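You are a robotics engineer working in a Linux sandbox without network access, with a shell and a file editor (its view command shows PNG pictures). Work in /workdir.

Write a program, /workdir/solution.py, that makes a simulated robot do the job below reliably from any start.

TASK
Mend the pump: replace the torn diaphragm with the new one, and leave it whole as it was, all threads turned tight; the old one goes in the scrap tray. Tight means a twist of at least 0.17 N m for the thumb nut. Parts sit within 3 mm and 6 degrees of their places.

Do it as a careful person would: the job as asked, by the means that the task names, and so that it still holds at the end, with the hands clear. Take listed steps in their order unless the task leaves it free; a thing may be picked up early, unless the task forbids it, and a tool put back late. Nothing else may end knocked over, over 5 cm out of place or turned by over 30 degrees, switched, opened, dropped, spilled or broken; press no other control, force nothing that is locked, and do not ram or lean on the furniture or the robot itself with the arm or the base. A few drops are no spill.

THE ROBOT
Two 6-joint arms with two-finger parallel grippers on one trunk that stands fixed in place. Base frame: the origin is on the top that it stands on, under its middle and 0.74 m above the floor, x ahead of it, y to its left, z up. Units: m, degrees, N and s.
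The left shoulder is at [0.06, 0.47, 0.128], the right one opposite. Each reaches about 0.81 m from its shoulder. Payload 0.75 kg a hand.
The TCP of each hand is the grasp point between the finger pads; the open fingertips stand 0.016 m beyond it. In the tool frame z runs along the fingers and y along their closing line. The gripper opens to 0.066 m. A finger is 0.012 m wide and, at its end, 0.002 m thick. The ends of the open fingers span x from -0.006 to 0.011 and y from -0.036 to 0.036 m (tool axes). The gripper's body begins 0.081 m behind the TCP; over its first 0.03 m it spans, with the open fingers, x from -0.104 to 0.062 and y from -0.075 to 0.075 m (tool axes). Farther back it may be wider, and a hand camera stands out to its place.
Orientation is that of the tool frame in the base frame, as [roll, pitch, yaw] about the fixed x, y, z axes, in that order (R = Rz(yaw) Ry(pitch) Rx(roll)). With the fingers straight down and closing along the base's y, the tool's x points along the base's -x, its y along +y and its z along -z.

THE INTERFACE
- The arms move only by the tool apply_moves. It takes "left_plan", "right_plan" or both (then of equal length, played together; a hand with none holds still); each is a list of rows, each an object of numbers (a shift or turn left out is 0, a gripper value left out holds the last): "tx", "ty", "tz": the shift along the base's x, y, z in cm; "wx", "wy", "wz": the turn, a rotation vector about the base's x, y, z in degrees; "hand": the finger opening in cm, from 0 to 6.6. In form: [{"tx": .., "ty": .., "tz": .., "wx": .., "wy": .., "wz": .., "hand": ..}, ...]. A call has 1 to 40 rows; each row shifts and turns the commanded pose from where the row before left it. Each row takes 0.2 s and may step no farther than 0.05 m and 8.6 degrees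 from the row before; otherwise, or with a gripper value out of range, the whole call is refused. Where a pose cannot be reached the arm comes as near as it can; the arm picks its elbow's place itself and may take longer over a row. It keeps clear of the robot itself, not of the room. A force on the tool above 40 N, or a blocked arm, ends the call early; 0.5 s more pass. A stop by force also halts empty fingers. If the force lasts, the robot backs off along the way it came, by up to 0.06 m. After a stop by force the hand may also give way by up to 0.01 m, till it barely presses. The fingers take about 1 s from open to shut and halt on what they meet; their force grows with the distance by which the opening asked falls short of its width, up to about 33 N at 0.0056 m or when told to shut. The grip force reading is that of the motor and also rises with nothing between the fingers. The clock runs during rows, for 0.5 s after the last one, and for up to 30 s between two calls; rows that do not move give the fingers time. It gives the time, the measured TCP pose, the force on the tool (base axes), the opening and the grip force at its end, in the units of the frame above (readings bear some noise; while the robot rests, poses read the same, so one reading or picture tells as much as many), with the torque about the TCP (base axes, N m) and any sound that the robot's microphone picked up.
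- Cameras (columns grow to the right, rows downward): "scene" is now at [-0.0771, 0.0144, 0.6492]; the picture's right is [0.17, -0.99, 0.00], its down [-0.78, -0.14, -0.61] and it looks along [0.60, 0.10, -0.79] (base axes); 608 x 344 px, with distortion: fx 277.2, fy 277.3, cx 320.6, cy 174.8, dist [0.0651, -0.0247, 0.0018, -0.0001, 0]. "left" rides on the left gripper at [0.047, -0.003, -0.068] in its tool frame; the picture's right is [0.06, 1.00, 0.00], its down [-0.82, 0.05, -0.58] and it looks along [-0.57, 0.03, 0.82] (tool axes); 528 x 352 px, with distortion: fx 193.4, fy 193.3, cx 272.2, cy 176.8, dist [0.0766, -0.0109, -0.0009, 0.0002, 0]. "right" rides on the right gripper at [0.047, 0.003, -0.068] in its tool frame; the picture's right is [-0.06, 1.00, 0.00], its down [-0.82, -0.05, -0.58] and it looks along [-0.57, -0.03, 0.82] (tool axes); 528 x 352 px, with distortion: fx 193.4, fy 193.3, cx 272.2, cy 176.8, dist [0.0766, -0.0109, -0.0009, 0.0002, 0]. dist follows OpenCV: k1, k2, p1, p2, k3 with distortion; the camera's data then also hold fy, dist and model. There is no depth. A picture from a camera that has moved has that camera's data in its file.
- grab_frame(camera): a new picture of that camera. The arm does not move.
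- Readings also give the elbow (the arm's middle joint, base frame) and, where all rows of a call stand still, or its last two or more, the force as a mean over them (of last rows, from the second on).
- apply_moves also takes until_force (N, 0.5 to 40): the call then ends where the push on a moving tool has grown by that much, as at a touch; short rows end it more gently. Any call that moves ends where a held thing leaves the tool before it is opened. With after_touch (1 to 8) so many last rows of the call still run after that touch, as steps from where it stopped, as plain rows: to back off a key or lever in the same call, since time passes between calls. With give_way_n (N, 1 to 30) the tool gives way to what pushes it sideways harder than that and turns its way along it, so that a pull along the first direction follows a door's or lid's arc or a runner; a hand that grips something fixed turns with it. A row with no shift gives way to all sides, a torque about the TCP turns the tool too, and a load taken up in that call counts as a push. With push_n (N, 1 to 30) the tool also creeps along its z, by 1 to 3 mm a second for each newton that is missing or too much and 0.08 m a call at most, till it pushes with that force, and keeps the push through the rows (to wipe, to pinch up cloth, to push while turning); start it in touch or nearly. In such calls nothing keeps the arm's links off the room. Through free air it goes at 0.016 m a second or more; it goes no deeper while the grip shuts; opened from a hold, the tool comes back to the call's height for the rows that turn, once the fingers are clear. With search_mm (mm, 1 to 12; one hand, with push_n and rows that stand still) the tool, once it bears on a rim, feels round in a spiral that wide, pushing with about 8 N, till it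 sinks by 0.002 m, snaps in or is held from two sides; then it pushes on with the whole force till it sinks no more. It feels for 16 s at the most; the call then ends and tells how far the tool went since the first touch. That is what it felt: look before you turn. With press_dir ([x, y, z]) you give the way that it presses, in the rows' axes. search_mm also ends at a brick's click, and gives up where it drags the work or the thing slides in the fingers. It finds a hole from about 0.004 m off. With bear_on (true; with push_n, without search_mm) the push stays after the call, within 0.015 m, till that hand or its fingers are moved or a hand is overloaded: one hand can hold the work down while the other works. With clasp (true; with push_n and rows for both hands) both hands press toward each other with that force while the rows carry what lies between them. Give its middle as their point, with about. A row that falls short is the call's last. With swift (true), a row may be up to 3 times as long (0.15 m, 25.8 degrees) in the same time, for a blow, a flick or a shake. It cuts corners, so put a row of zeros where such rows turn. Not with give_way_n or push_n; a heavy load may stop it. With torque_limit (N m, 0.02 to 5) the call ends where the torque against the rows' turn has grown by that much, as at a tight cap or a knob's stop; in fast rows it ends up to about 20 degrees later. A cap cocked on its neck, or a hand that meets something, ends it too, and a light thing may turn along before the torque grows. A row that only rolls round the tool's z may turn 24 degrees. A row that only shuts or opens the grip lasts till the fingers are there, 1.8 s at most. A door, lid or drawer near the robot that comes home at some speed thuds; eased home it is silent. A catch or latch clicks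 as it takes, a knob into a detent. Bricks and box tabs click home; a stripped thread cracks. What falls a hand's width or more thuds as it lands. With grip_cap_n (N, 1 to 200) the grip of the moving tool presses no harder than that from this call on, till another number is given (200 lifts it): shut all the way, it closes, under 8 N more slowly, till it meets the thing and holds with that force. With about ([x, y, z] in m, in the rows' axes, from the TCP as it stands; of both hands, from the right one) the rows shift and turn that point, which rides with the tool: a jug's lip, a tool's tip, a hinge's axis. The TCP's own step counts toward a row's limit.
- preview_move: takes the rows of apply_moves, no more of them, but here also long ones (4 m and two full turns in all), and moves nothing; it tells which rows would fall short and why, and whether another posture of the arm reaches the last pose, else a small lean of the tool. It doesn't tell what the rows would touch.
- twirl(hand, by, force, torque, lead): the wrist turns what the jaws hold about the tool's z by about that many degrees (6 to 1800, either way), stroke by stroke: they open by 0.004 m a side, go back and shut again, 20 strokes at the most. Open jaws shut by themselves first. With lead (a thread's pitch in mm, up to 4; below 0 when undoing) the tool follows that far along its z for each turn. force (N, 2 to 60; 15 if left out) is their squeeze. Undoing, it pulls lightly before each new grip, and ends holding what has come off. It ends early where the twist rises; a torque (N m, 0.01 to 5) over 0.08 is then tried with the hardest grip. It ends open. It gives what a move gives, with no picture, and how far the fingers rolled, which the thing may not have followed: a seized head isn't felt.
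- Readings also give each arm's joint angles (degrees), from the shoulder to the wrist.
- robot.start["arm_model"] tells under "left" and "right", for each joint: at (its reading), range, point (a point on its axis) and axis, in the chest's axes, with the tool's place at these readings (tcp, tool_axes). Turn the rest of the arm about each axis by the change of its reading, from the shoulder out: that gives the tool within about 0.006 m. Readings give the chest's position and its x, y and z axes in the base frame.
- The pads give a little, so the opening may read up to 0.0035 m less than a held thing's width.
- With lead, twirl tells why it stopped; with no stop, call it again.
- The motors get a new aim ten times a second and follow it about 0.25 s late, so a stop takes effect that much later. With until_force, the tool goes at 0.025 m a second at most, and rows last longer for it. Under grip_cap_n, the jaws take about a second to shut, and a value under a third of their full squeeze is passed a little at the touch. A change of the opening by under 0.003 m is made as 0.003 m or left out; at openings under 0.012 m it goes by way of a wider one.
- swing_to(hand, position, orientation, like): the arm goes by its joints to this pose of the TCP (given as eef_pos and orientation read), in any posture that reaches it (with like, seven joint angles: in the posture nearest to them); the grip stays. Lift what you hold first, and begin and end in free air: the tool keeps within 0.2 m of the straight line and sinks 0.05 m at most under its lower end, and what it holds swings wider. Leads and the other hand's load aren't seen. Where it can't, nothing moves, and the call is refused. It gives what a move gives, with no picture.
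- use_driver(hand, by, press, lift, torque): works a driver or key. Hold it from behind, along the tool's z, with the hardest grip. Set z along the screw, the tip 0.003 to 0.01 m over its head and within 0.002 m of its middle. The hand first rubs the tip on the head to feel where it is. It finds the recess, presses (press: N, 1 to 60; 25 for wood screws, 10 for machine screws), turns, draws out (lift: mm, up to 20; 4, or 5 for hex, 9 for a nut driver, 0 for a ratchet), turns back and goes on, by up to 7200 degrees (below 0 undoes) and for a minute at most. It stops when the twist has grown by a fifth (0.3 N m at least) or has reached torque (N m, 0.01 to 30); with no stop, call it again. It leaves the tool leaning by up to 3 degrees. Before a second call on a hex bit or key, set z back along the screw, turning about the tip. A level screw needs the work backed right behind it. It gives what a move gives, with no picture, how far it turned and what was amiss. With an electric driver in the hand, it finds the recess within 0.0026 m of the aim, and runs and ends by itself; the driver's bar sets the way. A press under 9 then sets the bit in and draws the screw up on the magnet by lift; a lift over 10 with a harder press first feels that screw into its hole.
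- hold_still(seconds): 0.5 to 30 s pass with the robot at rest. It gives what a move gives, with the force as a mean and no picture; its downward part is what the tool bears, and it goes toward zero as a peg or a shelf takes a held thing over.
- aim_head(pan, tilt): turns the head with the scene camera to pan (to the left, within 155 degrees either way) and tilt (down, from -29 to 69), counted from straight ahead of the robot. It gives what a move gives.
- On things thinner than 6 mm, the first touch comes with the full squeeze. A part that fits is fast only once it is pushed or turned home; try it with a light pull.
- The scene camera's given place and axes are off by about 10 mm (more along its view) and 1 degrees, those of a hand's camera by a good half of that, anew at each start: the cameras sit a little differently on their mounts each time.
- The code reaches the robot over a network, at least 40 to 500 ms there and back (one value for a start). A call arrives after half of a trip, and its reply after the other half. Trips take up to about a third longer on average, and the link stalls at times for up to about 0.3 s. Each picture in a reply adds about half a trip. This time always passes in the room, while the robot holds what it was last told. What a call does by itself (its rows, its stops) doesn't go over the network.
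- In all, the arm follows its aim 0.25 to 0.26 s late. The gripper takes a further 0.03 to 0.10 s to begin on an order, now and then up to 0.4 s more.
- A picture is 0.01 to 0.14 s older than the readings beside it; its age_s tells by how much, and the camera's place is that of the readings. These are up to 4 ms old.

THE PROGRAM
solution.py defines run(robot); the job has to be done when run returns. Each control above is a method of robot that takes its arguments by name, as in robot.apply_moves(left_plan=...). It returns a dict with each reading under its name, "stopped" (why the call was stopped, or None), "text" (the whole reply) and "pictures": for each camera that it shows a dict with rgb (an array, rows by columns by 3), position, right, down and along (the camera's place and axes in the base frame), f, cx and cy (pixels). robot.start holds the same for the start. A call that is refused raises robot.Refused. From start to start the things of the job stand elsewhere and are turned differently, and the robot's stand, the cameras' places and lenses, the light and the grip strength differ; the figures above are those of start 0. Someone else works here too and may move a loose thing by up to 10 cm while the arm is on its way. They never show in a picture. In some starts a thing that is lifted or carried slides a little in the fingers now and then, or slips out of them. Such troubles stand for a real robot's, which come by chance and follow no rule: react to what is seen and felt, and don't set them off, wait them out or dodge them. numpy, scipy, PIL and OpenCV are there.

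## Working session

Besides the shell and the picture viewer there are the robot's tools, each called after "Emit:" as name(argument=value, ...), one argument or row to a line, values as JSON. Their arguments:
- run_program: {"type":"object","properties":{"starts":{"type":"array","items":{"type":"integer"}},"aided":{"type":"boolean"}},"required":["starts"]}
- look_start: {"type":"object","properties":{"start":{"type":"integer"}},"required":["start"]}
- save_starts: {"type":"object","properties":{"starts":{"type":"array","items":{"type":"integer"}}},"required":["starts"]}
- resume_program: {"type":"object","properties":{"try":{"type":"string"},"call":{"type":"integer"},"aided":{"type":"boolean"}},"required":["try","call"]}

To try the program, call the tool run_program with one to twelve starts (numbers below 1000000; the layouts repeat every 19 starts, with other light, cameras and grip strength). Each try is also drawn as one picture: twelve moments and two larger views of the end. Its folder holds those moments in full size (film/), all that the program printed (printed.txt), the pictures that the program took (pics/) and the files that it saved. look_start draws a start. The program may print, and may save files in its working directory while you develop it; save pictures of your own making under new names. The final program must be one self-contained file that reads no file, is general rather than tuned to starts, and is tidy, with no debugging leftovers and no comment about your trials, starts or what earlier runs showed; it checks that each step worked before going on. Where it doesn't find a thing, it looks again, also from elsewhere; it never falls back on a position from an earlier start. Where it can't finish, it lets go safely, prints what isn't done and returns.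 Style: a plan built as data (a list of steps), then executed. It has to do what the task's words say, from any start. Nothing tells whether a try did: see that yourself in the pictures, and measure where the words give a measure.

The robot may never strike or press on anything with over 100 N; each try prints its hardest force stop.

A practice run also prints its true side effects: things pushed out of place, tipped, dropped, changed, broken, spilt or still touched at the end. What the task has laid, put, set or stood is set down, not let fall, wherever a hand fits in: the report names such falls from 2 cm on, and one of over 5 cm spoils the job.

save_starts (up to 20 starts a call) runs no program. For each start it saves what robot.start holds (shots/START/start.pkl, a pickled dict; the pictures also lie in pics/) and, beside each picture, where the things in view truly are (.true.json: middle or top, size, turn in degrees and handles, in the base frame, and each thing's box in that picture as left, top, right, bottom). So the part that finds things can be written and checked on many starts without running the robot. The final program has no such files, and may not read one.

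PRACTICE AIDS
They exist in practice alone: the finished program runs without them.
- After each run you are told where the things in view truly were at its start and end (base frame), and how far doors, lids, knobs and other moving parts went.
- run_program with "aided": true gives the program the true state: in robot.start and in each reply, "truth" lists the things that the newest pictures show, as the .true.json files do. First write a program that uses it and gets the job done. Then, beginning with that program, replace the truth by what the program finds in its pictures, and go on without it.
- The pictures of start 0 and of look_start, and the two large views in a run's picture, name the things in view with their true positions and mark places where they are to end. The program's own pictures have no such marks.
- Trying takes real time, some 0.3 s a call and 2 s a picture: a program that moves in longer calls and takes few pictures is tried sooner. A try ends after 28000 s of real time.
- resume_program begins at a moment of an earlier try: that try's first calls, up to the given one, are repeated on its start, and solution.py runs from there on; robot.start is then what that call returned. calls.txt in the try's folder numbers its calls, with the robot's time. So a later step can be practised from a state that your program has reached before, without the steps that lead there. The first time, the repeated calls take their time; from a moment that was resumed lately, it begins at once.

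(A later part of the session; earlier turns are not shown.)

```bash
cd /workdir && cat src/c_edges.py src/d_parts.py
```

```text
# ---------------------------------------------------------------- edge models

class Shape:
    """Boxes, cylinders and flat marks, with the points on their edges that a camera may see."""

    def __init__(self, *members):
        self.boxes, self.cylinders, self.flanks, self.edges = [], [], [], np.zeros((0, 14))
        for shape, offset in members:
            self.boxes += [(centre + offset, half) for centre, half in shape.boxes]
            self.cylinders += [(centre + offset, *rest) for centre, *rest in shape.cylinders]
            self.flanks += [(centre + offset, *rest) for centre, *rest in shape.flanks]
            self.edges = np.vstack([self.edges, shape.edges + np.r_[offset, np.zeros(11)]])

    def add_edge(self, points, along, face_a, face_b, rounding=0.0, crease=True):
        columns = [np.broadcast_to(c, (len(points), np.shape(c)[-1]))
                   for c in (points, along, face_a, face_b, [rounding, crease])]
        self.edges = np.vstack([self.edges, np.hstack(columns)])
        return self

    def box(self, half_x, half_y, foot, top, counts, rounding=0.0, edges="tbv", creases="tbv"):
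        """Edges are t(op), b(ottom) and v(ertical); those without a crease show only in outline."""
        centre, half = UP * (foot + top) / 2, np.array([half_x, half_y, (top - foot) / 2])
        self.boxes.append((centre, half))
        for a, side_b, side_c in product(range(3), (-1, 1), (-1, 1)):
            face_b, face_c = side_b * AXES[(a + 1) % 3], side_c * AXES[(a + 2) % 3]
            sort = "v" if a == 2 else "t" if (face_b + face_c)[2] > 0 else "b"
            if sort in edges:
                shares = np.linspace(-1, 1, counts[a] + 2)[1:-1, None]
                points = centre + (face_b + face_c) * (half - rounding) + shares * AXES[a] * half
                self.add_edge(points, AXES[a], face_b, face_c, rounding, sort in creases)
        return self

    def ring(self, centre, radius, count, face=UP, rim=False):
        outward = at(0, circle(1, count))
        return self.add_edge(centre + radius * outward, np.cross(UP, outward), face, outward if rim else face)

    def cylinder(self, centre, radius, half, axis=2, rim=0, flank=0):
        centre = np.array(centre, float)
        self.cylinders.append((centre, radius, half, axis))
        if flank:
            self.flanks.append((centre, radius, half, flank))
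        for face in (UP, -UP) if rim else ():
            self.ring(centre + face * half, radius, rim, face, True)
        return self

    def line(self, a, b, count, face=UP):
        along = np.subtract(b, a)
        return self.add_edge(np.linspace(a, b, count + 2)[1:-1], along / np.linalg.norm(along), face, face)

    def solids(self):
        """Centre, half size and rounding of boxes that enclose the shape."""
        return [(centre, half, 0.0) for centre, half in self.boxes] + [
            (centre, np.where(AXES[axis], max(half - 0.4 * radius, 0), 0), radius)
            for centre, radius, half, axis in self.cylinders]

    def outline(self, eye):
        """Points and directions of the edges that face the eye."""
        points, along, face_a, face_b, rounding, crease = np.split(self.edges, [3, 6, 9, 12, 13], 1)
        sight = eye - points
        sees_a, sees_b = (sight * face_a).sum(1) > 0, (sight * face_b).sum(1) > 0
        outward = np.cross(along, sight)
        outward *= np.sign((outward * (face_a + face_b)).sum(1))[:, None]
        outward /= np.linalg.norm(outward, axis=1)[:, None] + 1e-12
        both = sees_a & sees_b
        shown = (sees_a ^ sees_b) | (both & (crease[:, 0] > 0))
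        points = [(points + rounding * np.where(both[:, None], (face_a + face_b) * 0.707, outward))[shown]]
        along = [along[shown]]
        for centre, radius, half, count in self.flanks:
            toward = (eye - centre) * (1 - UP)
            near = radius / (np.linalg.norm(toward) + 1e-9)
            for side in (-1, 1) if near < 0.66 else ():
                touch = near * (near * toward + side * np.sqrt(1 - near ** 2) * np.cross(UP, toward))
                points.append(centre + touch + np.linspace(-half, half, count + 2)[1:-1, None] * UP)
                along.append(np.tile(UP, (count, 1)))
        return np.vstack(points), np.vstack(along)

    def hides(self, eye, points, grow=-0.0004):
        """Which of the points lie in or behind this shape, seen from the eye."""
        ray = points - eye
        ray = np.where(np.abs(ray) < 1e-9, 1e-9, ray)
        end, hidden = 1 - 0.0012 / np.linalg.norm(ray, axis=1), np.zeros(len(points), bool)
        for centre, half in self.boxes:
            a, b = (centre - half - grow - eye) / ray, (centre + half + grow - eye) / ray
            enter, leave = np.minimum(a, b).max(1), np.maximum(a, b).min(1)
            hidden |= (enter < leave) & (enter < end) & (leave > 0)
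        for centre, radius, half, axis in self.cylinders:
            flat, offset = 1 - AXES[axis], eye - centre
            square, mixed = ray ** 2 @ flat, ray @ (offset * flat)
            root = np.sqrt(np.maximum(mixed ** 2 - square * (offset ** 2 @ flat - (radius + grow) ** 2), 0))
            a, b = (-half - grow - offset[axis]) / ray[:, axis], (half + grow - offset[axis]) / ray[:, axis]
            enter = np.maximum((-mixed - root) / square, np.minimum(a, b))
            leave = np.minimum((-mixed + root) / square, np.maximum(a, b))
            hidden |= (enter < leave) & (enter < end) & (leave > 0)
        return hidden


def visible_edges(view, shape, pose, covers):
    """Points, pixels and pixel normals of the edges of a shape at a pose in the camera's frame."""
    eye = inv(pose)[:3, 3]
    points, along = shape.outline(eye)
    seen = carry(pose, points)
    pixels = view.project(seen)
    tangent = view.project(carry(pose, points + 1e-4 * along)) - pixels
    length = np.linalg.norm(tangent, axis=1)
    keep = (seen[:, 2] > 0.015) & (pixels > 3).all(1) & (pixels < (view.width - 4, view.height - 4)).all(1)
    keep &= (length * seen[:, 2] > 0.25e-4 * view.picture["f"]) & ~shape.hides(eye, points)
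    for cover, cover_pose in covers:
        keep &= ~cover.hides(inv(cover_pose)[:3, 3], carry(inv(cover_pose), seen), 0.0005)
    keep[keep] = view.mask[tuple(np.rint(pixels[keep]).astype(int).T[::-1])] == 0
    return points[keep], pixels[keep], tangent[keep, ::-1] * (1, -1) / length[keep, None]


def nearest_edges(image, pixels, normals, reach):
    """Along each normal, the offset and strength of the likeliest edge in the picture."""
    steps = np.arange(-reach - 1.5, reach + 1.51, 0.5)
    lines = pixels[:, None] + steps[:, None] * normals[:, None]
    profile = sum(cv2.remap(image, (lines + k * normals[:, None, ::-1] * (1, -1)).astype(np.float32), None,
                            cv2.INTER_CUBIC, borderMode=cv2.BORDER_REPLICATE) for k in (-1, 0, 1)) / 3
    slope = np.linalg.norm(profile[:, 2:] - profile[:, :-2], axis=2)
    left, middle, right, steps = slope[:, :-2], slope[:, 1:-1], slope[:, 2:], steps[2:-2]
    score = ((middle >= left) & (middle > right)) * np.sqrt(middle) * np.exp(-0.5 * (steps / (0.8 * reach)) ** 2)
    pick = np.arange(len(pixels)), score.argmax(1)
    curve = np.minimum(left[pick] - 2 * middle[pick] + right[pick], -1e-6)
    offsets = steps[pick[1]] + 0.5 * np.clip(0.5 * (left[pick] - right[pick]) / curve, -1, 1)
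    return offsets, middle[pick] * (score[pick] > 0)


def slopes(function, size):
    """Jacobian at zero."""
    value = function(np.zeros(size))
    return np.stack([(function(step) - value) * 1e5 for step in np.eye(size) * 1e-5], -1)


Fit = namedtuple("Fit", "quality pose information")


def fit_edges(view, shape, pose, guess, spread, reaches, covers):
    """Move a shape from a pose on to the picture's edges, held by a guess with its covariance."""
    hold = np.linalg.inv(spread)
    for reach in reaches:
        points, pixels, normals = visible_edges(view, shape, pose, covers)
        if len(points) < 20:
            return Fit(0.0, pose, None)
        offsets, strengths = nearest_edges(view.image, pixels, normals, reach)
        moves = slopes(lambda step: (view.project(carry(pose @ twist(step), points)) * normals).sum(1), 6)
        step, strayed = np.zeros(6), untwist(inv(guess) @ pose)
        for scale in (0.9, 0.5, 0.3, 0.3):
            misses = (offsets - moves @ step) / max(scale * reach, 0.4)
            weighted = moves.T * ramp(strengths, 2, 12) / (1 + misses ** 2) ** 2
            step = np.linalg.solve(weighted @ moves + hold, weighted @ offsets - hold @ strayed)
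        pose = pose @ twist(step)
    return Fit(np.mean((np.abs(offsets - moves @ step) < 0.8) & (strengths > 4)), pose, weighted @ moves)


def measure(view, shape, guess, spread, covers=(), pinned=None, tries=16, reach=8, enough=0.9):
    """The best fit from several starts; pinned points are known to show near where the guess has them."""
    scatter = spread
    if pinned is not None:
        moves = slopes(lambda step: view.project(carry(guess @ twist(step), pinned)).ravel(), 6)
        scatter = np.linalg.inv(np.linalg.inv(spread) + moves.T @ moves / 2.0 ** 2)
    chance, best = np.random.default_rng(0), Fit(0.0, guess, None)
    for attempt in range(tries):
        start = guess @ twist(np.linalg.cholesky(scatter) @ chance.normal(size=6) * (attempt > 1))
        reaches = [r for r in (24, 16, 11, 8, 6, 4, 3, 2, 1.5, 1.5) if r <= (reach if attempt % 2 else reach / 2)]
        best = max(best, fit_edges(view, shape, start, guess, spread, reaches, covers), key=lambda fit: fit.quality)
        if attempt and best.quality > enough - 0.02 * min(attempt, 8):
            break
    return best


# ---------------------------------------------------------------- the things
# Each thing's frame has its origin under its middle. The pump's x runs along the arrow on its head.

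STUD, STUD_TIP = 0.0185, 0.149
DIAPHRAGM_SEAT, HEAD_SEAT = UP * 0.098, UP * 0.110
NUT_SEATS = [np.array([side * STUD, side * STUD, 0.138]) for side in (-1, 1)]
THREAD_LENGTH, THREAD_TURNS, NUT_TOP = 0.005, 6.25, 0.017
DISCS = circle(0.0107, 4)


def stand_shape():
    shape = Shape().box(0.0745, 0.0545, 0, 0.012, (30, 22, 2), 0.001, edges="tb")
    shape.box(0.04, 0.0295, 0.012, 0.036, (16, 12, 4), 0.002, creases="b")
    shape.cylinder((0, 0, 0.055), 0.017, 0.019, flank=8)
    shape.box(0.024, 0.024, 0.074, 0.098, (12, 12, 5), 0.0015, creases="")
    for x, y, _ in NUT_SEATS:
        shape.cylinder((x, y, 0.123), 0.0025, 0.025, flank=12)
    return shape


def diaphragm_shape():
    shape = Shape().box(0.027, 0.027, 0.0107, 0.012, (14, 14, 1), edges="tb", creases="b")
    shape.box(0.027, 0.027, 0, 0.0107, (10, 10, 2), edges="bv", creases="")
    for centre in at(0.012, DISCS):
        shape.ring(centre, 0.004, 12)
    return shape


def head_shape():
    shape = Shape().box(0.027, 0.027, 0, 0.028, (14, 14, 7), creases="t")
    for side in (-1, 1):
        shape.cylinder((side * 0.038, 0, 0.014), 0.006, 0.011, axis=0)
        shape.ring((side * STUD, side * STUD, 0.028), 0.0033, 12)
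        arrow = at(0.028, [(-0.0122, 0), (-0.0122, 0.002), (0.0025, 0.002), (0.0025, 0.0057), (0.0128, 0)])
        for a, b, count in zip(arrow, arrow[1:], (1, 6, 1, 4)):
            shape.line(a * (1, side, 1), b * (1, side, 1), count)
    return shape


def nut_shape():
    shape = Shape().cylinder((0, 0, 0.0109), 0.012, 0.0051, flank=4)
    shape.cylinder((0, 0, 0.003), 0.006, 0.003, rim=14, flank=2)
    shape.ring(UP * 0.0058, 0.012, 32, -UP, True).ring(UP * NUT_TOP, 0.0112, 32, UP, True)
    return shape.ring(UP * NUT_TOP, 0.00265, 12).ring(UP * 0, 0.00265, 12, -UP)


def tray_shape():
    end, side = (Shape().box(*half, 0, 0.03, (0, 0, 0), edges="") for half in ((0.002, 0.06), (0.075, 0.002)))
    return Shape(*((wall, s * offset) for wall, offset in ((end, AXES[0] * 0.073), (side, AXES[1] * 0.058))
                   for s in (-1, 1)))


def arrow_cues(top):
    shaft = at(top, [(-0.009, 0), (-0.004, 0), (0.001, 0), (0.005, 0), (0.008, 0)])
    return [Cue("shade", shaft, at(top, border(0.012, 0.011, 3)[::2]), 0.1, 0.9),
            Cue("shade", at(top, [(0.004, 0.003), (0.004, -0.003)]),
                at(top, [(-0.007, 0.004), (-0.007, -0.004)]), -0.5, 0.6)]


def square_cues(top):
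    inside = at(top, border(0.023, 0.023, 4))
    return [Cue("ground", at(top, border(0.034, 0.034, 4)), inside, 0.2, 0.9), Cue("dark", inside, None, -0.3, 0.8)]


def disc_cues():
    plain = at(0.012, border(0.02, 0.02, 2), circle(0.015, 8)[1::2])
    return [Cue("shade", at(0.012, [disc]), plain, 0.1, 0.6) for disc in DISCS]


def on_leaflet(across, heights):
    return np.array([(x, -0.0965 + 0.137 * z / 0.265, z) for x in across for z in heights])


def leaflet_cues():
    across, upward = np.linspace(-0.19, 0.19, 9), (0.04, 0.09, 0.14, 0.19, 0.24)
    return [Cue("white", on_leaflet(across, upward), None, 0.05, 0.7),
            Cue("green", at(0, np.c_[across, np.full(9, -0.112)]), on_leaflet(across, [0.012]), -0.2, 1),
            Cue("green", at(0, border(0.228, 0.115, 6)), at(0, border(0.195, 0.082, 6)), 0, 0.7),
            Cue("white", on_leaflet(across, [0.252]), on_leaflet(across, [0.285]), -0.3, 0.8)] + [
        Cue("white", on_leaflet([s * 0.198], upward), on_leaflet([s * 0.225], upward), -0.4, 0.9) for s in (-1, 1)]


def sample(view, pose, points):
    """Log colours of the picture at points of a thing whose pose is in the camera's frame."""
    pixels = view.project(carry(pose, points))[None].astype(np.float32)
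    return np.log(cv2.remap(view.image, pixels, None, cv2.INTER_LINEAR, borderMode=cv2.BORDER_REPLICATE)[0] + 8)


def arrow_shown(view, pose):
    """How clearly the head's arrow points along x."""
    wings = at(0.028, [(0.0038, 0.0033), (0.0038, -0.0033), (-0.011, 0.0012), (-0.011, -0.0012)])
    return sample(view, pose, wings).mean()


def holes_shown(view, pose):
    """How clearly the diaphragm's holes lie on the diagonal of the studs."""
    total = 0
    for x, y, _ in NUT_SEATS:
        around = np.median(sample(view, pose, at(0.012, circle(0.0052, 12, (x, y)))), axis=0)
        inside = sample(view, pose, at(0.012, circle(0.001, 4, (x, y)), circle(0.0024, 12, (x, y))))
        total += np.linalg.norm(inside - around, axis=1).mean()
    return total


def bore_shown(view, pose):
    """How clearly the nut's bore shows in whichever end faces the camera."""
    eye = inv(pose)[:3, 3]
    height = NUT_TOP * (eye[2] > 0)
    if abs(eye[2] - height) < 0.25 * np.linalg.norm(eye):
        return 0
    around = np.median(sample(view, pose, at(height, circle(0.0045, 12))).mean(1))
    return ramp(around - sample(view, pose, at(height, circle(0.0012, 6))).mean(), 0.1, 0.9)


def nut_cues():
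    return [Cue("yellow", at(0.012, circle(0.007, 8)), at(0.012, circle(0.02, 12)), 0.1, 0.9),
            Cue("metal", at(NUT_TOP, circle(0.006, 8)), at(NUT_TOP, circle(0.018, 12)), -0.1, 0.5)]


# yaws: tried by the search; alike: turns that only `mark` tells apart; same: turns that change nothing;
# grasps: the hand's yaws on it; tilts: the ways in which it can lie;
# middle: the height in it that the pads take; depth: how far that is beyond the TCP.
Kind = namedtuple("Kind", "shape cues yaws alike mark same grasps tilts width opening middle depth")
ANY_YAW = range(0, 360, 30)
NUT = Kind(nut_shape(), nut_cues(), [0], [0], bore_shown, ANY_YAW, ANY_YAW, [0, 45, 90, 180],
           0.023, 0.042, 0.011, 0.009)
DIAPHRAGM = Kind(diaphragm_shape(), disc_cues() + square_cues(0.012), range(0, 90, 10), [0, 90], holes_shown,
                 [0, 180], [0, 90, 180, 270], [0], 0.054, 0.066, 0.006, 0.013)
HEAD = Kind(head_shape(), arrow_cues(0.028) + square_cues(0.028), range(0, 360, 10), [0, 180], arrow_shown,
            [0], [0, 180], [0], 0.054, 0.066, 0.014, 0.013)
STAND, TRAY, TRAY_FLOOR = stand_shape(), tray_shape(), 0.004
TRAY_OUTLINE = Shape().box(0.075, 0.06, 0, 0.03, (30, 24, 2), creases="")
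PUMP_CUES = arrow_cues(0.138) + [
    Cue("metal", at(0.1545, circle(0.008, 8, seat[:2])), at(0.138, circle(0.004, 4, seat[:2] * (1, -1))), 0, 0.9)
    for seat in NUT_SEATS] + [
    Cue("white", at(0.012, border(0.066, 0.046, 4)), None, 0, 0.8),
    Cue("green", at(0.012, border(0.088, 0.068, 4)), None, 0.1, 0.9),
    Cue("blue", at(0.036, border(0.033, 0.023, 4)), None, 0, 0.5)]
TRAY_CUES = [Cue("red", at(0.03, border(0.07, 0.055, 5)), None, 0.1, 1),
             Cue("red", at(0.03, border(0.072, 0.057, 8)), at(0.03, border(0.079, 0.064, 8)), 0, 1)]


def facing(kind, view, pose):
    """Of the turns that leave a thing's outline the same, the one that its marks speak for."""
    return max((upright(UP * 0, yaw) for yaw in kind.alike), key=lambda turned: kind.mark(view, pose @ turned))


def heights(kind, pose):
    return carry(pose, kind.shape.edges[:, :3])[:, 2]


def lying(kind, place, yaw=0.0, tilt=0.0):
    """The pose of a thing that is tipped toward a yaw and touches the ground, with its middle over a place."""
    tipped = pitched(tilt) @ frame(-UP * kind.middle)
    return upright(place, yaw) @ shifted(tipped, -UP * heights(kind, tipped).min())


def likeliest_lie(views, place):
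    """The pose of a nut near a place on the ground, by its silhouette and its bore in several views."""
    lies = [lying(NUT, place, yaw, tilt) for tilt in NUT.tilts for yaw in (range(0, 360, 15) if tilt % 180 else [0])]
    step, scores, poses = 0.0008, np.r_[0.05, np.zeros(len(lies) - 1)], lies
    wide, narrow = (level_grid(place[:2], cells, step, place[2] + NUT.middle) for cells in (42, 28))
    for view in views:
        yellow, shown = top_view([view], "yellow", wide)
        eye, areas, poses = view.place[:3, 3], [], []
        beyond = eye + 1.5 * (narrow.reshape(-1, 3) - eye)
        for lie in lies:
            figure = NUT.shape.hides(carry(inv(lie), eye), carry(inv(lie), beyond), 0).reshape(narrow.shape[:2])
            match = cv2.matchTemplate(shown * (2 * yellow - 1), figure.astype(np.float32), cv2.TM_CCORR)
            _, area, _, cell = cv2.minMaxLoc(match)
            areas.append(area * step ** 2)
            poses.append(shifted(lie, np.r_[np.subtract(cell, 14) * step, 0]))
        bores = np.array([bore_shown(view, inv(view.place) @ pose) for pose in poses])
        scores += (np.array(areas) / max(*areas, 300e-6) + 0.2 * bores) * shown[24:-24, 24:-24].mean() ** 4
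    return poses[scores.argmax()]


def tilt_of(kind, pose):
    """The way of lying that is nearest to a pose."""
    return min(kind.tilts, key=lambda tilt: abs(tilt - lean_of(pose)))


class Thing:
    """A part of the pump: on a seat there, in a hand, loose at a pose, or astray since it was at that pose."""

    def __init__(self, name, kind, home):
        self.name, self.kind, self.home = name, kind, home
        self.place(seat=home)

    def place(self, pose=None, seat=None, laid=False, astray=False):
        """Note where it has got to. What is laid is known to stand upright on level ground."""
        self.pose, self.seat, self.laid, self.astray, self.views = pose, seat, laid, astray, []
```

```bash
cd /workdir && cat src/e_arm.py src/f_room.py
```

```text
# ---------------------------------------------------------------- an arm

JOINTS = [0, 1, 3, 4, 5, 6]
PAD_MIDDLE = 0.002


class Chain:
    """The kinematics of an arm's six moving joints, in radians."""

    def __init__(self, start, side):
        model = start["arm_model"][side]
        chest = frame(start["chest position"], np.array(start["chest axes"]).T)
        self.zero, self.limits = np.radians(model["at"])[JOINTS], np.radians(model["range"])[JOINTS]
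        self.points = carry(chest, np.array(model["point"])[JOINTS])
        axes = np.array(model["axis"])[JOINTS] @ chest[:3, :3].T
        self.axes = axes / np.linalg.norm(axes, axis=1)[:, None]
        self.tool = chest @ frame(model["tcp"], Rotation.from_matrix(np.array(model["tool_axes"]).T).as_matrix())
        self.shoulder = self.points[1]
        self.anticlockwise = -np.sign(self.axes[5] @ self.tool[:3, 2])

    def links(self, joints):
        """The tool's pose, and a point on each joint with its axis."""
        moved, points, axes = np.eye(4), [], []
        for point, axis, angle in zip(self.points, self.axes, joints - self.zero):
            points.append(carry(moved, point))
            axes.append(moved[:3, :3] @ axis)
            rotation = turn(axis * angle)
            moved = moved @ frame(point - rotation @ point, rotation)
        return moved @ self.tool, np.array(points), np.array(axes)

    def pose(self, joints):
        return self.links(joints)[0]

    def jacobian(self, joints):
        pose, points, axes = self.links(joints)
        return pose, np.vstack([np.cross(axes, pose[:3, 3] - points).T, axes.T])

    def solve(self, pose, joints):
        for _ in range(30):
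            reached, moves = self.jacobian(joints)
            step = np.linalg.solve(moves.T @ moves + 1e-6 * np.eye(6), moves.T @ apart(pose, reached))
            joints = joints + step * 0.4 / max(np.abs(step).max(), 0.4)
            if np.abs(step).max() < 1e-5:
                break
        return joints

    def bearing(self, place):
        return np.degrees(np.arctan2(*(place - self.shoulder)[1::-1]))

    def posture(self, pose):
        """Joints with the elbow up that reach a pose with some room to spare, or None."""
        wrist = carry(pose, np.array([0, 0, -0.2]))
        if not 0.2 < np.linalg.norm(wrist - self.shoulder) < 0.597:
            return None
        joints = np.radians([self.bearing(wrist) * self.axes[0, 2], 10, 90, 0, 80, 0])
        joints[5] = np.radians(wrap(yaw_of(pose) - yaw_of(self.pose(joints)))) * self.anticlockwise
        joints = self.solve(pose, joints)
        low, high = self.limits.T + np.radians([[6], [-6]])
        folded = joints[4] > np.radians(113) and abs(joints[5]) > np.pi / 2
        fits = np.all((low < joints) & (joints < high)) and not folded
        return joints if fits and np.abs(apart(pose, self.pose(joints))).max() < 1e-3 else None


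class Calibration:
    """Kalman filter for what an arm's readings miss.

    Its state: joint offsets, the camera's place on the tool, and the poses of the pump and of one loose thing.
    """
    SLOTS = {"pump": slice(12, 18), "loose": slice(18, 24)}

    def __init__(self, chain, mount):
        self.chain, self.nominal_mount = chain, mount
        self.anchors = dict.fromkeys(self.SLOTS, np.eye(4))
        self.state = np.zeros(24)
        self.spread = np.diag(np.r_[0.015, 0.015, 0.015, 0.04, 0.04, 0.04, [0.005] * 3, [0.008] * 3, [0] * 12] ** 2)

    def tool(self, joints):
        return self.chain.pose(joints + self.state[:6])

    def mount(self):
        return self.nominal_mount @ twist(self.state[6:12])

    def place(self, slot):
        return self.anchors[slot] @ twist(self.state[self.SLOTS[slot]])

    def expect(self, slot, pose, height_error, lean_error):
        """Start afresh with a thing near this pose."""
        part, axes = self.SLOTS[slot], np.kron(np.eye(2), pose[:3, :3])
        errors = np.array([0.02, 0.02, height_error, lean_error, lean_error, 0.15])
        self.anchors = {**self.anchors, slot: pose}
        self.state[part], self.spread[part], self.spread[:, part] = 0, 0, 0
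        self.spread[part, part] = axes.T @ np.diag(errors ** 2) @ axes

    def linearise(self, slot, joints, state):
        """A slot's pose in the camera's frame (None: the tool's), its slopes, and what the state can't explain."""
        def seen(x):
            in_camera = inv(self.nominal_mount @ twist(x[6:12]))
            if slot is None:
                return in_camera
            return in_camera @ inv(self.chain.pose(joints + x[:6])) @ self.anchors[slot] @ twist(x[self.SLOTS[slot]])
        pose = seen(state)
        lever = np.eye(6)
        lever[:3, 3:] = -np.cross(AXES, (inv(pose) @ inv(self.mount()))[:3, 3]).T
        wobble = lever @ np.diag(np.repeat([0.0004, 0.0015], 3) ** 2) @ lever.T * (1 if slot else 0.01)
        return pose, slopes(lambda step: untwist(inv(pose) @ seen(state + step)), 24), wobble

    def predict(self, slot, joints):
        pose, moves, wobble = self.linearise(slot, joints, self.state)
        return pose, moves @ self.spread @ moves.T + wobble

    def update(self, slot, joints, fit):
        state = self.state
        for _ in range(3):
            pose, moves, wobble = self.linearise(slot, joints, state)
            noise = np.linalg.inv(fit.information + np.eye(6)) + wobble
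            gain = self.spread @ moves.T @ np.linalg.inv(moves @ self.spread @ moves.T + noise)
            state = self.state + gain @ (untwist(inv(pose) @ fit.pose) + moves @ (state - self.state))
        kept = np.eye(24) - gain @ moves
        self.state, self.spread = state, kept @ self.spread @ kept.T + gain @ noise @ gain.T


class Friction:
    """Kalman filter for how far each soft joint rests from its command: a sag, and a lag either way."""
    LAG = np.radians([0.15, 0.90, 0.47, 0.11, 0.15, 0.10])

    def __init__(self):
        self.state = np.r_[np.radians([0, -1, -0.25, 0, 0, 0]), self.LAG]
        self.spread = np.diag(np.radians([0.1, 0.3, 0.3, 0.15, 0.15, 0.1, 0.03, 0.1, 0.07, 0.03, 0.03, 0.03]) ** 2)

    def lead(self, way):
        return self.state[:6] + way * self.state[6:]

    def learn(self, way, travel, lead):
        far = np.abs(travel).max()
        self.spread += np.diag(np.r_[0.0003 + min(far, 0.5) * np.array([8, 20, 15, 12, 12, 6]) / 1000,
                                     (0.005 + 0.15 * min(far, 1)) * self.LAG] ** 2)
        for joint in np.flatnonzero(way):
            moves = np.r_[np.eye(6)[joint], np.eye(6)[joint] * way]
            miss = lead[joint] - moves @ self.state
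            if abs(travel[joint]) > np.radians(0.08) or miss * way[joint] > 0:
                gain = self.spread @ moves / (moves @ self.spread @ moves + np.radians(0.05) ** 2)
                self.state += gain * miss
                self.spread -= np.outer(gain, moves @ self.spread)
        self.state[6:] = np.clip(self.state[6:], 0.5 * self.LAG, 1.6 * self.LAG)


def finger_corners(gap, side):
    """Corners of a finger that the hand's camera sees, in the tool's frame."""
    corners = [(0.0088, 0, 0.016), (-0.00105, 0, 0.016), (-0.02317, 0.00619, -0.045),
               (0.00883, 0.0017, 0.016), (0.01704, 0.0199, -0.025)]
    return (corners + AXES[1] * gap / 2) * (1, side, 1)


def fingers_shape(gap):
    shape = Shape()
    for side in (-1, 1):
        corners = finger_corners(gap, side)
        for a, b, count in ((0, 1, 8), (1, 2, 40), (3, 4, 30)):
            shape.line(corners[a], corners[b], count, np.array([1, 0, -1.0]))
    return shape


class Arm:
    """Moves one arm to where it truly is meant to be, and takes its pictures."""

    def __init__(self, robot, side):
        self.robot, self.side = robot, side
        self.chain, self.friction = Chain(robot.start, side), Friction()
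        camera = View(robot.start["pictures"][side]).place
        self.calibration = Calibration(self.chain, inv(self.read_pose(robot.start)) @ camera)
        self.load = self.grip = self.command = None
        self.way, self.grip_seen, self.finger_quality = np.zeros(6), False, 0.92
        self.read(robot.start)
        self.find_fingers(robot.start["pictures"][side])

    def read_pose(self, reply):
        axes = Rotation.from_euler("xyz", reply[self.side + "_orientation"], degrees=True).as_matrix()
        return frame(reply[self.side + "_eef_pos"], axes)

    def read(self, reply):
        joints = np.radians(reply[self.side + "_joint angles"])[JOINTS]
        self.joints = (joints + self.chain.solve(self.read_pose(reply), joints)) / 2
        self.gap = reply[self.side + "_finger_gap"]
        self.lift, self.torque = reply[self.side + "_force"][2], reply[self.side + "_torque"][2]

    @property
    def pose(self):
        return self.calibration.tool(self.joints)

    def reach_to(self, pose):
        return span(frame(self.chain.shoulder), pose)

    def posture(self, pose):
        joints = self.chain.posture(pose)
        return None if joints is None else joints - self.calibration.state[:6]

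    def take_command(self):
        """Give the arm a known command where it stands; at the start and after a stop it has none."""
        if self.command is None:
            command = self.joints + self.friction.lead(0)
            pose = self.chain.pose(command)
            self.read(self.robot.swing_to(
                hand=self.side, position=pose[:3, 3].tolist(), like=np.insert(np.degrees(command), 2, 0).tolist(),
                orientation=Rotation.from_matrix(pose[:3, :3]).as_euler("xyz", degrees=True).tolist()))
            self.command, self.way = command, np.zeros(6)

    def play(self, commands, opening=None, wait=0, **options):
        """Run through joint commands, one a row; the fingers move after some. False if a torque limit ended it."""
        poses = [self.chain.pose(command) for command in [self.command, *commands]]
        steps = [apart(b, a) * np.repeat([100, 180 / np.pi], 3) for a, b in zip(poses, poses[1:])]
        rows = [dict(zip(("tx", "ty", "tz", "wx", "wy", "wz"), step.tolist())) for step in steps]
        if opening is not None:
            rows[wait:] = [dict(row, hand=100 * opening) for row in rows[wait:]]
        for first in range(0, len(rows), 40):
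            self.command = None
            reply = self.robot.apply_moves(**{self.side + "_plan": rows[first:first + 40]}, **options)
            self.read(reply)
            if self.load and (self.gap < self.load.kind.width - 0.008 or "left the tool" in reply["text"]):
                lost, self.load = self.load, None
                lost.place(self.pose @ self.grip, astray=True)
                raise Setback(f"the {lost.name} slipped out of the fingers")
            if reply["stopped"] and "torque_limit" in options:
                return False
            if reply["stopped"]:
                raise Setback(f"the {self.side} arm was stopped: {reply['stopped']}")
        self.command = commands[-1]
        return True

    def follow(self, path, free=True):
        """Lead each joint along a path by its sag and its lag; in free air, learn both on arrival."""
        self.take_command()
        before, aim, way, commands = self.joints, self.joints, np.zeros(6), []
        for joints in path:
            moving = np.abs(joints - aim) > np.radians(0.025)
            way, aim = np.where(moving, np.sign(joints - aim), way), np.where(moving, joints, aim)
            commands.append(np.where(way, aim + self.friction.lead(way), self.command))
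        self.play(commands + commands[-1:] * 2)
        self.way = np.where(way, way, self.way)
        if free:
            self.friction.learn(way, self.joints - before, self.command - self.joints)

    def sweep(self, joints):
        """Go to a posture with all joints turning evenly."""
        poses = [self.chain.pose(q) for q in np.linspace(self.joints, joints, 9)]
        steps = np.array([apart(b, a) for a, b in zip(poses, poses[1:])])
        rows = 8 * max(np.linalg.norm(steps[:, :3], axis=1).max() / 0.025,
                       np.linalg.norm(steps[:, 3:], axis=1).max() / np.radians(6))
        shares = np.r_[0.3, 1:int(rows) + 2] / (int(rows) + 1)
        self.follow(self.joints + np.outer(shares, joints - self.joints))

    def move(self, pose, step=0.012, free=True):
        """Go to a nearby pose in a straight line."""
        start, offsets = self.pose, self.calibration.state[:6]
        way = apart(pose, start)
        rows = int(max(np.linalg.norm(way[:3]) / step, np.linalg.norm(way[3:]) / np.radians(5))) + 1
        path = [self.joints + offsets]
        for row in range(rows):
            path.append(self.chain.solve(between(start, pose, (row + 1) / rows), path[-1]))
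        self.follow(path[1:] - offsets, free)

    def settle(self, pose, level=0.0004, height=0.0012):
        """Creep on to a pose, sparing the two stiff joints where the wrist can make up for them."""
        allowed = np.r_[level, level, height, [np.radians(0.4)] * 3]
        for _ in range(6):
            reached, moves = self.chain.jacobian(self.joints + self.calibration.state[:6])
            miss, moves = apart(pose, reached) / allowed, moves / allowed[:, None]
            if np.linalg.norm(miss) < 1.4:
                return
            options = []
            for stiff in ((), (1,), (2,), (1, 2)):
                used, step = [0, *stiff, 3, 4, 5], np.zeros(6)
                step[used] = np.linalg.lstsq(moves[:, used], miss, rcond=None)[0]
                jolt = sum(np.sum((moves[:, j] * np.radians(0.05 if step[j] * self.way[j] > 0 else 0.12)) ** 2)
                           for j in stiff)
                options.append((np.sum((moves @ step - miss) ** 2) + jolt, step))
            self.follow([self.joints + min(options, key=lambda option: option[0])[1]])

    def lower(self, pose, push=9):
        """Go straight down in steps, shorter where the arm is stiff. Returns how far above a pose it came to bear."""
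        aim = height = self.pose[2, 3] - pose[2, 3]
        idle, step = max(self.lift, 0), min(0.008 * self.reach_to(pose), 0.0035)
        while height > 0.0015 and height - aim < 2 * step and self.lift < idle + push:
            aim = max(aim - step, 0) if aim > 0.0015 else aim - 0.002
            self.move(shifted(pose, UP * aim), 0.02, free=False)
            height, idle = self.pose[2, 3] - pose[2, 3], min(idle, max(self.lift, 0))
        return height

    def fingers(self, opening, force=None):
        """Set the fingers, with the joints eased first so that the hand neither presses nor creeps."""
        self.take_command()
        self.way = np.zeros(6)
        self.play([self.joints + self.friction.lead(0)] * 4, opening, 2, **({"grip_cap_n": force} if force else {}))

    def roll(self, by, **options):
        """Turn the last joint's command alone, by degrees anticlockwise from above."""
        self.take_command()
        goal = self.command + np.eye(6)[5] * np.radians(by) * self.chain.anticlockwise
        return self.play(np.linspace(self.command, goal, int(abs(by) / 23) + 2)[1:], **options)

    @property
    def rolled(self):
        return np.degrees(self.joints[5]) * self.chain.anticlockwise

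    def find_fingers(self, picture):
        """Learn how the camera sits against the fingers; each picture that fails lowers the demand on the next."""
        if self.finger_quality and not self.load:
            fit = self.observe(View(picture), None, fingers_shape(self.gap), self.finger_quality,
                               tries=24, reach=24, enough=2)
            self.finger_quality = None if fit else self.finger_quality - 0.04

    def look(self):
        """A picture from the hand, with the fingers masked."""
        picture = self.robot.grab_frame(camera=self.side)["pictures"][self.side]
        self.find_fingers(picture)
        mount = self.calibration.mount()
        view = View(picture, self.pose @ mount)
        for side, edge in ((-1, 0), (1, view.width)):
            tip, far_tip, root, ridge_tip, ridge = view.project(carry(inv(mount), finger_corners(self.gap, side)))
            root = far_tip + (root - far_tip) * (view.height - far_tip[1]) / (root[1] - far_tip[1])
            knee = ridge_tip + (ridge - ridge_tip) * 35 / max(ridge[1] - ridge_tip[1], 12)
            corners = [ridge_tip, tip, far_tip, root, (edge, view.height), (edge, knee[1] - 8), knee]
            cv2.fillPoly(view.mask, [np.rint(corners).astype(np.int32)], 1)
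        view.mask = cv2.dilate(view.mask, np.ones((7, 7), np.uint8))
        return view

    def covers(self):
        """What the hand holds, as it stands before the camera."""
        return [(self.load.kind.shape, inv(self.calibration.mount()) @ self.grip)] if self.load else []

    def observe(self, view, slot, shape, least=0.6, **options):
        """Fit a shape where the calibration expects it, and learn from a good fit."""
        fit = measure(view, shape, *self.calibration.predict(slot, self.joints), self.covers(), **options)
        if fit.quality < least:
            return None
        self.calibration.update(slot, self.joints, fit)
        return fit

    def hold(self, thing, pose):
        """Note that the pads have shut on a thing at this pose, which centres it and turns it square."""
        kind, grip = thing.kind, inv(self.pose) @ pose
        pitch = np.degrees(np.arctan2(grip[0, 2], grip[2, 2]))
        yaw = 180 * (pitch > 0) if kind is NUT else 90 * round(yaw_of(pitched(-pitch) @ grip) / 90)
        self.grip = frame(carry(grip, UP * kind.middle) * (1, 0, 1)) @ pitched(pitch) @ upright(-UP * kind.middle, yaw)
        self.load, self.grip_seen = thing, True
        thing.place()

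    def see_grip(self, view):
        """Measure how the load sits in the fingers, where it may have slid or swung. Returns by how much it has."""
        kind, grip, mount = self.load.kind, self.grip, self.calibration.mount()
        pivot, down, fits = frame(carry(grip, UP * kind.middle)), -self.pose[2, :3] * (1, 0, 1), []
        moves = slopes(lambda step: untwist(inv(grip) @ pivot @ twist(step) @ inv(pivot) @ grip), 6)
        for slide, swing, handicap in ((0, 0.015, 0), (0.007, 0.015, 0.06), (0.007, 0.25, 0.15)):
            spread = np.diag(np.square([0.001, 0.001, 0.001, 0.015, swing, 0.04]))
            spread[:3, :3] += np.outer(down, down) * slide ** 2
            guess = inv(mount) @ shifted(grip, down * slide)
            fit = measure(view, kind.shape, guess, moves @ spread @ moves.T, tries=24 if slide else 6)
            fits.append((fit.quality - handicap, fit))
            if fits[-1][0] > 0.72:
                break
        fit = max(fits, key=lambda scored: scored[0])[1]
        self.grip_seen = fit.quality > 0.55
        self.grip = mount @ fit.pose if self.grip_seen else grip
        return distance(self.grip, grip)

    def look_past_load(self):
        """A picture that checks the grip, and then has the load masked."""
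        view = self.look()
        self.see_grip(view)
        view.hide(*self.covers()[0])
        return view

    @property
    def holds_square(self):
        kind = self.load.kind
        slid = np.linalg.norm(carry(self.grip, UP * kind.middle) - (PAD_MIDDLE, 0, kind.depth))
        return self.grip_seen and slid < 0.008 and lean_of(DOWNWARD @ self.grip) < 9


# ---------------------------------------------------------------- keeping clear

Block = namedtuple("Block", "pose centre half rounding")
BENCH = Block(np.eye(4), -UP, np.array([9, 9, 1.0]), 0.025)
POLE = [Block(np.eye(4), UP * 0.02, UP * 0.02, 0.058),
        Block(frame((-0.095, 0, 0.345), turn((0, -0.333, 0))), np.zeros(3), UP * 0.29, 0.038)]
BOARD = frame((0, -0.028, 0.1325), turn((-0.477, 0, 0)))
LEVELS = [(0.09, 0.6), (0.14, 0.6), (0.21, 0.6), (0.26, 0.6), (0.33, 0.6), (0.22, 0.3), (0.33, 0.3)]
SHEET = Shape().box(0.21, 0.002, -0.149, 0.149, (0, 0, 0), edges="")


def leaflet_blocks(pose):
    return [Block(pose @ BOARD, np.array([0, 0.03, 0]), np.array([0.21, 0.03, 0.149]), 0.02),
            Block(pose, UP * 0.01, np.array([0.21, 0.0965, 0.01]), 0.02)]


def shell(low, high):
    """Points on the faces of a box."""
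    axes = [np.linspace(a, b, int((b - a) / 0.014) + 2) for a, b in zip(low, high)]
    points = np.array(list(product(*axes)))
    return points[(np.isclose(points, low) | np.isclose(points, high)).any(1)]


GRIPPER = np.vstack([shell((-0.03, -0.076, -0.103), (0.03, 0.076, -0.068)),
                     shell((0.03, -0.014, -0.092), (0.063, 0.014, -0.064)),
                     shell((-0.108, -0.026, -0.145), (-0.03, 0.026, -0.09)),
                     shell((-0.033, -0.033, -0.2), (0.033, 0.033, -0.1))])
FINGER = np.vstack([np.linspace(a, b, 7) for a, b in (
    ((0.009, 0.003, 0.016), (0.028, 0.034, -0.06)), ((-0.002, 0.003, 0.016), (-0.028, 0.034, -0.06)),
    ((0.003, 0, 0.016), (0, 0, -0.06)))])


def clearances(arm, postures, blocks, gap=0.066):
    """For each posture, the least distance from the arm, its hand and its load to the blocks."""
    hand = [GRIPPER] + [(FINGER + AXES[1] * gap / 2) * (1, side, 1) for side in (-1, 1)]
    for centre, half, rounding in arm.load.kind.shape.solids() if arm.load else ():
        hand.append(carry(arm.grip, shell(centre - half - 0.8 * rounding, centre + half + 0.8 * rounding)))
    hand, bodies = np.vstack(hand), []
    for joints in postures:
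        pose, points, _ = arm.chain.links(joints + arm.calibration.state[:6])
        bodies.append(np.vstack([carry(pose, hand), *np.linspace(points[1:4], points[2:5], 10)]))
    bodies, thickness = np.array(bodies), np.r_[np.zeros(len(hand)), np.full(30, 0.035)]
    least = np.full(len(bodies), np.inf)
    for pose, centre, half, rounding in blocks:
        beyond = np.abs(carry(inv(pose), bodies) - centre) - half
        outside = np.linalg.norm(np.maximum(beyond, 0), axis=2) + np.minimum(beyond.max(2), 0)
        least = np.minimum(least, (outside - thickness).min(1) - rounding)
    return least


def room(arm, poses, blocks, gap=0.066):
    """The clearance at the tightest of some tool poses; below zero if one is out of reach."""
    postures = [arm.posture(pose) for pose in poses]
    return -1 if any(joints is None for joints in postures) else clearances(arm, postures, blocks, gap).min()


def choose(arm, options, blocks, gap=0.066, least=0.004):
    """Of (tool pose, handicap, value) options, the value whose pose has most room, straight down to it."""
    best = (-np.inf, None)
    for pose, handicap, value in sorted(options, key=lambda option: option[1]):
        if 0.03 - handicap > best[0] and (posture := arm.posture(pose)) is not None:
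            clear = room(arm, [shifted(pose, UP * height) for height in (0, 0.02, 0.045)], blocks, gap)
            merit = min(clear, 0.03) - handicap - 0.002 * abs(posture[5]) - 0.001 * abs(posture[5] - arm.joints[5])
            if clear > least and merit > best[0]:
                best = (merit, value)
    return best[1]


def raised(arm, joints, height, reach):
    """A posture with the same bearing and roll, the fingers down, at least so high and at most so far out."""
    chain, place = arm.chain, arm.chain.pose(joints)[:3, 3]
    lifted, outward = np.r_[place[:2], max(place[2], height)], (place - chain.shoulder) * (1, 1, 0)
    yaw = chain.bearing(place) + np.degrees(joints[5]) * chain.anticlockwise
    for inward in np.arange(max(1 - reach / np.linalg.norm(outward), 0), 0.7, 0.04):
        if (posture := chain.posture(fingers_down(lifted - outward * inward, yaw))) is not None:
            return posture
    return None


def cheapest_path(arm, stops, blocks, least):
    """The way from the first posture to the second through others; a leg is checked only once it is wanted."""
    def tolls(postures):
        clear = clearances(arm, postures, blocks, arm.gap)
        return np.where(clear > least, 20 * ramp(clear, 0.03, -0.07) ** 2, np.inf)

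    stops = np.array([q for q in stops if q is not None])
    lengths = np.linalg.norm((stops[:, None] - stops) * (0.45, 0.45, 0.35, 0.2, 0.2, 0.1), axis=2)
    costs, checked = 0.03 + lengths + np.add.outer(*[tolls(stops) / 2] * 2), lengths < 0.02
    for _ in range(800):
        path, onward = [0], dijkstra(costs + 0.1 * lengths * ~checked, indices=1, return_predecessors=True)[1]
        while onward[path[-1]] >= 0:
            path.append(onward[path[-1]])
        legs = [leg for leg in zip(path, path[1:]) if not checked[leg]]
        if not legs:
            return list(stops[path[1:]])
        a, b = min(legs, key=min)
        costs[[a, b], [b, a]] += tolls(np.linspace(stops[a], stops[b], int(lengths[a, b] / 0.02) + 2)[1:-1]).sum()
        checked[[a, b], [b, a]] = True
    return []


def best_route(arm, goal, blocks):
    """Postures that lead to the goal, short and clear: over the two ends or, failing that, by stops all about."""
    ends, blocks, chance = [arm.joints, goal], blocks + [BENCH], np.random.default_rng(0)
    at_ends = clearances(arm, ends, blocks, arm.gap).min() - 0.003
    stops = ends + [raised(arm, np.r_[a[:5], b[5]], *level) for a, b in product(ends, ends) for level in LEVELS]
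    about = (raised(arm, end + chance.normal(size=6) * (0.3, 0, 0, 0, 0, 0.7), *chance.uniform((0, 0.25), (0.33, 0.9)))
             for end in ends * 70)
    return (cheapest_path(arm, stops, blocks, min(at_ends, 0.012))
            or cheapest_path(arm, [*stops, *about], blocks, min(at_ends, 0.003)))
```

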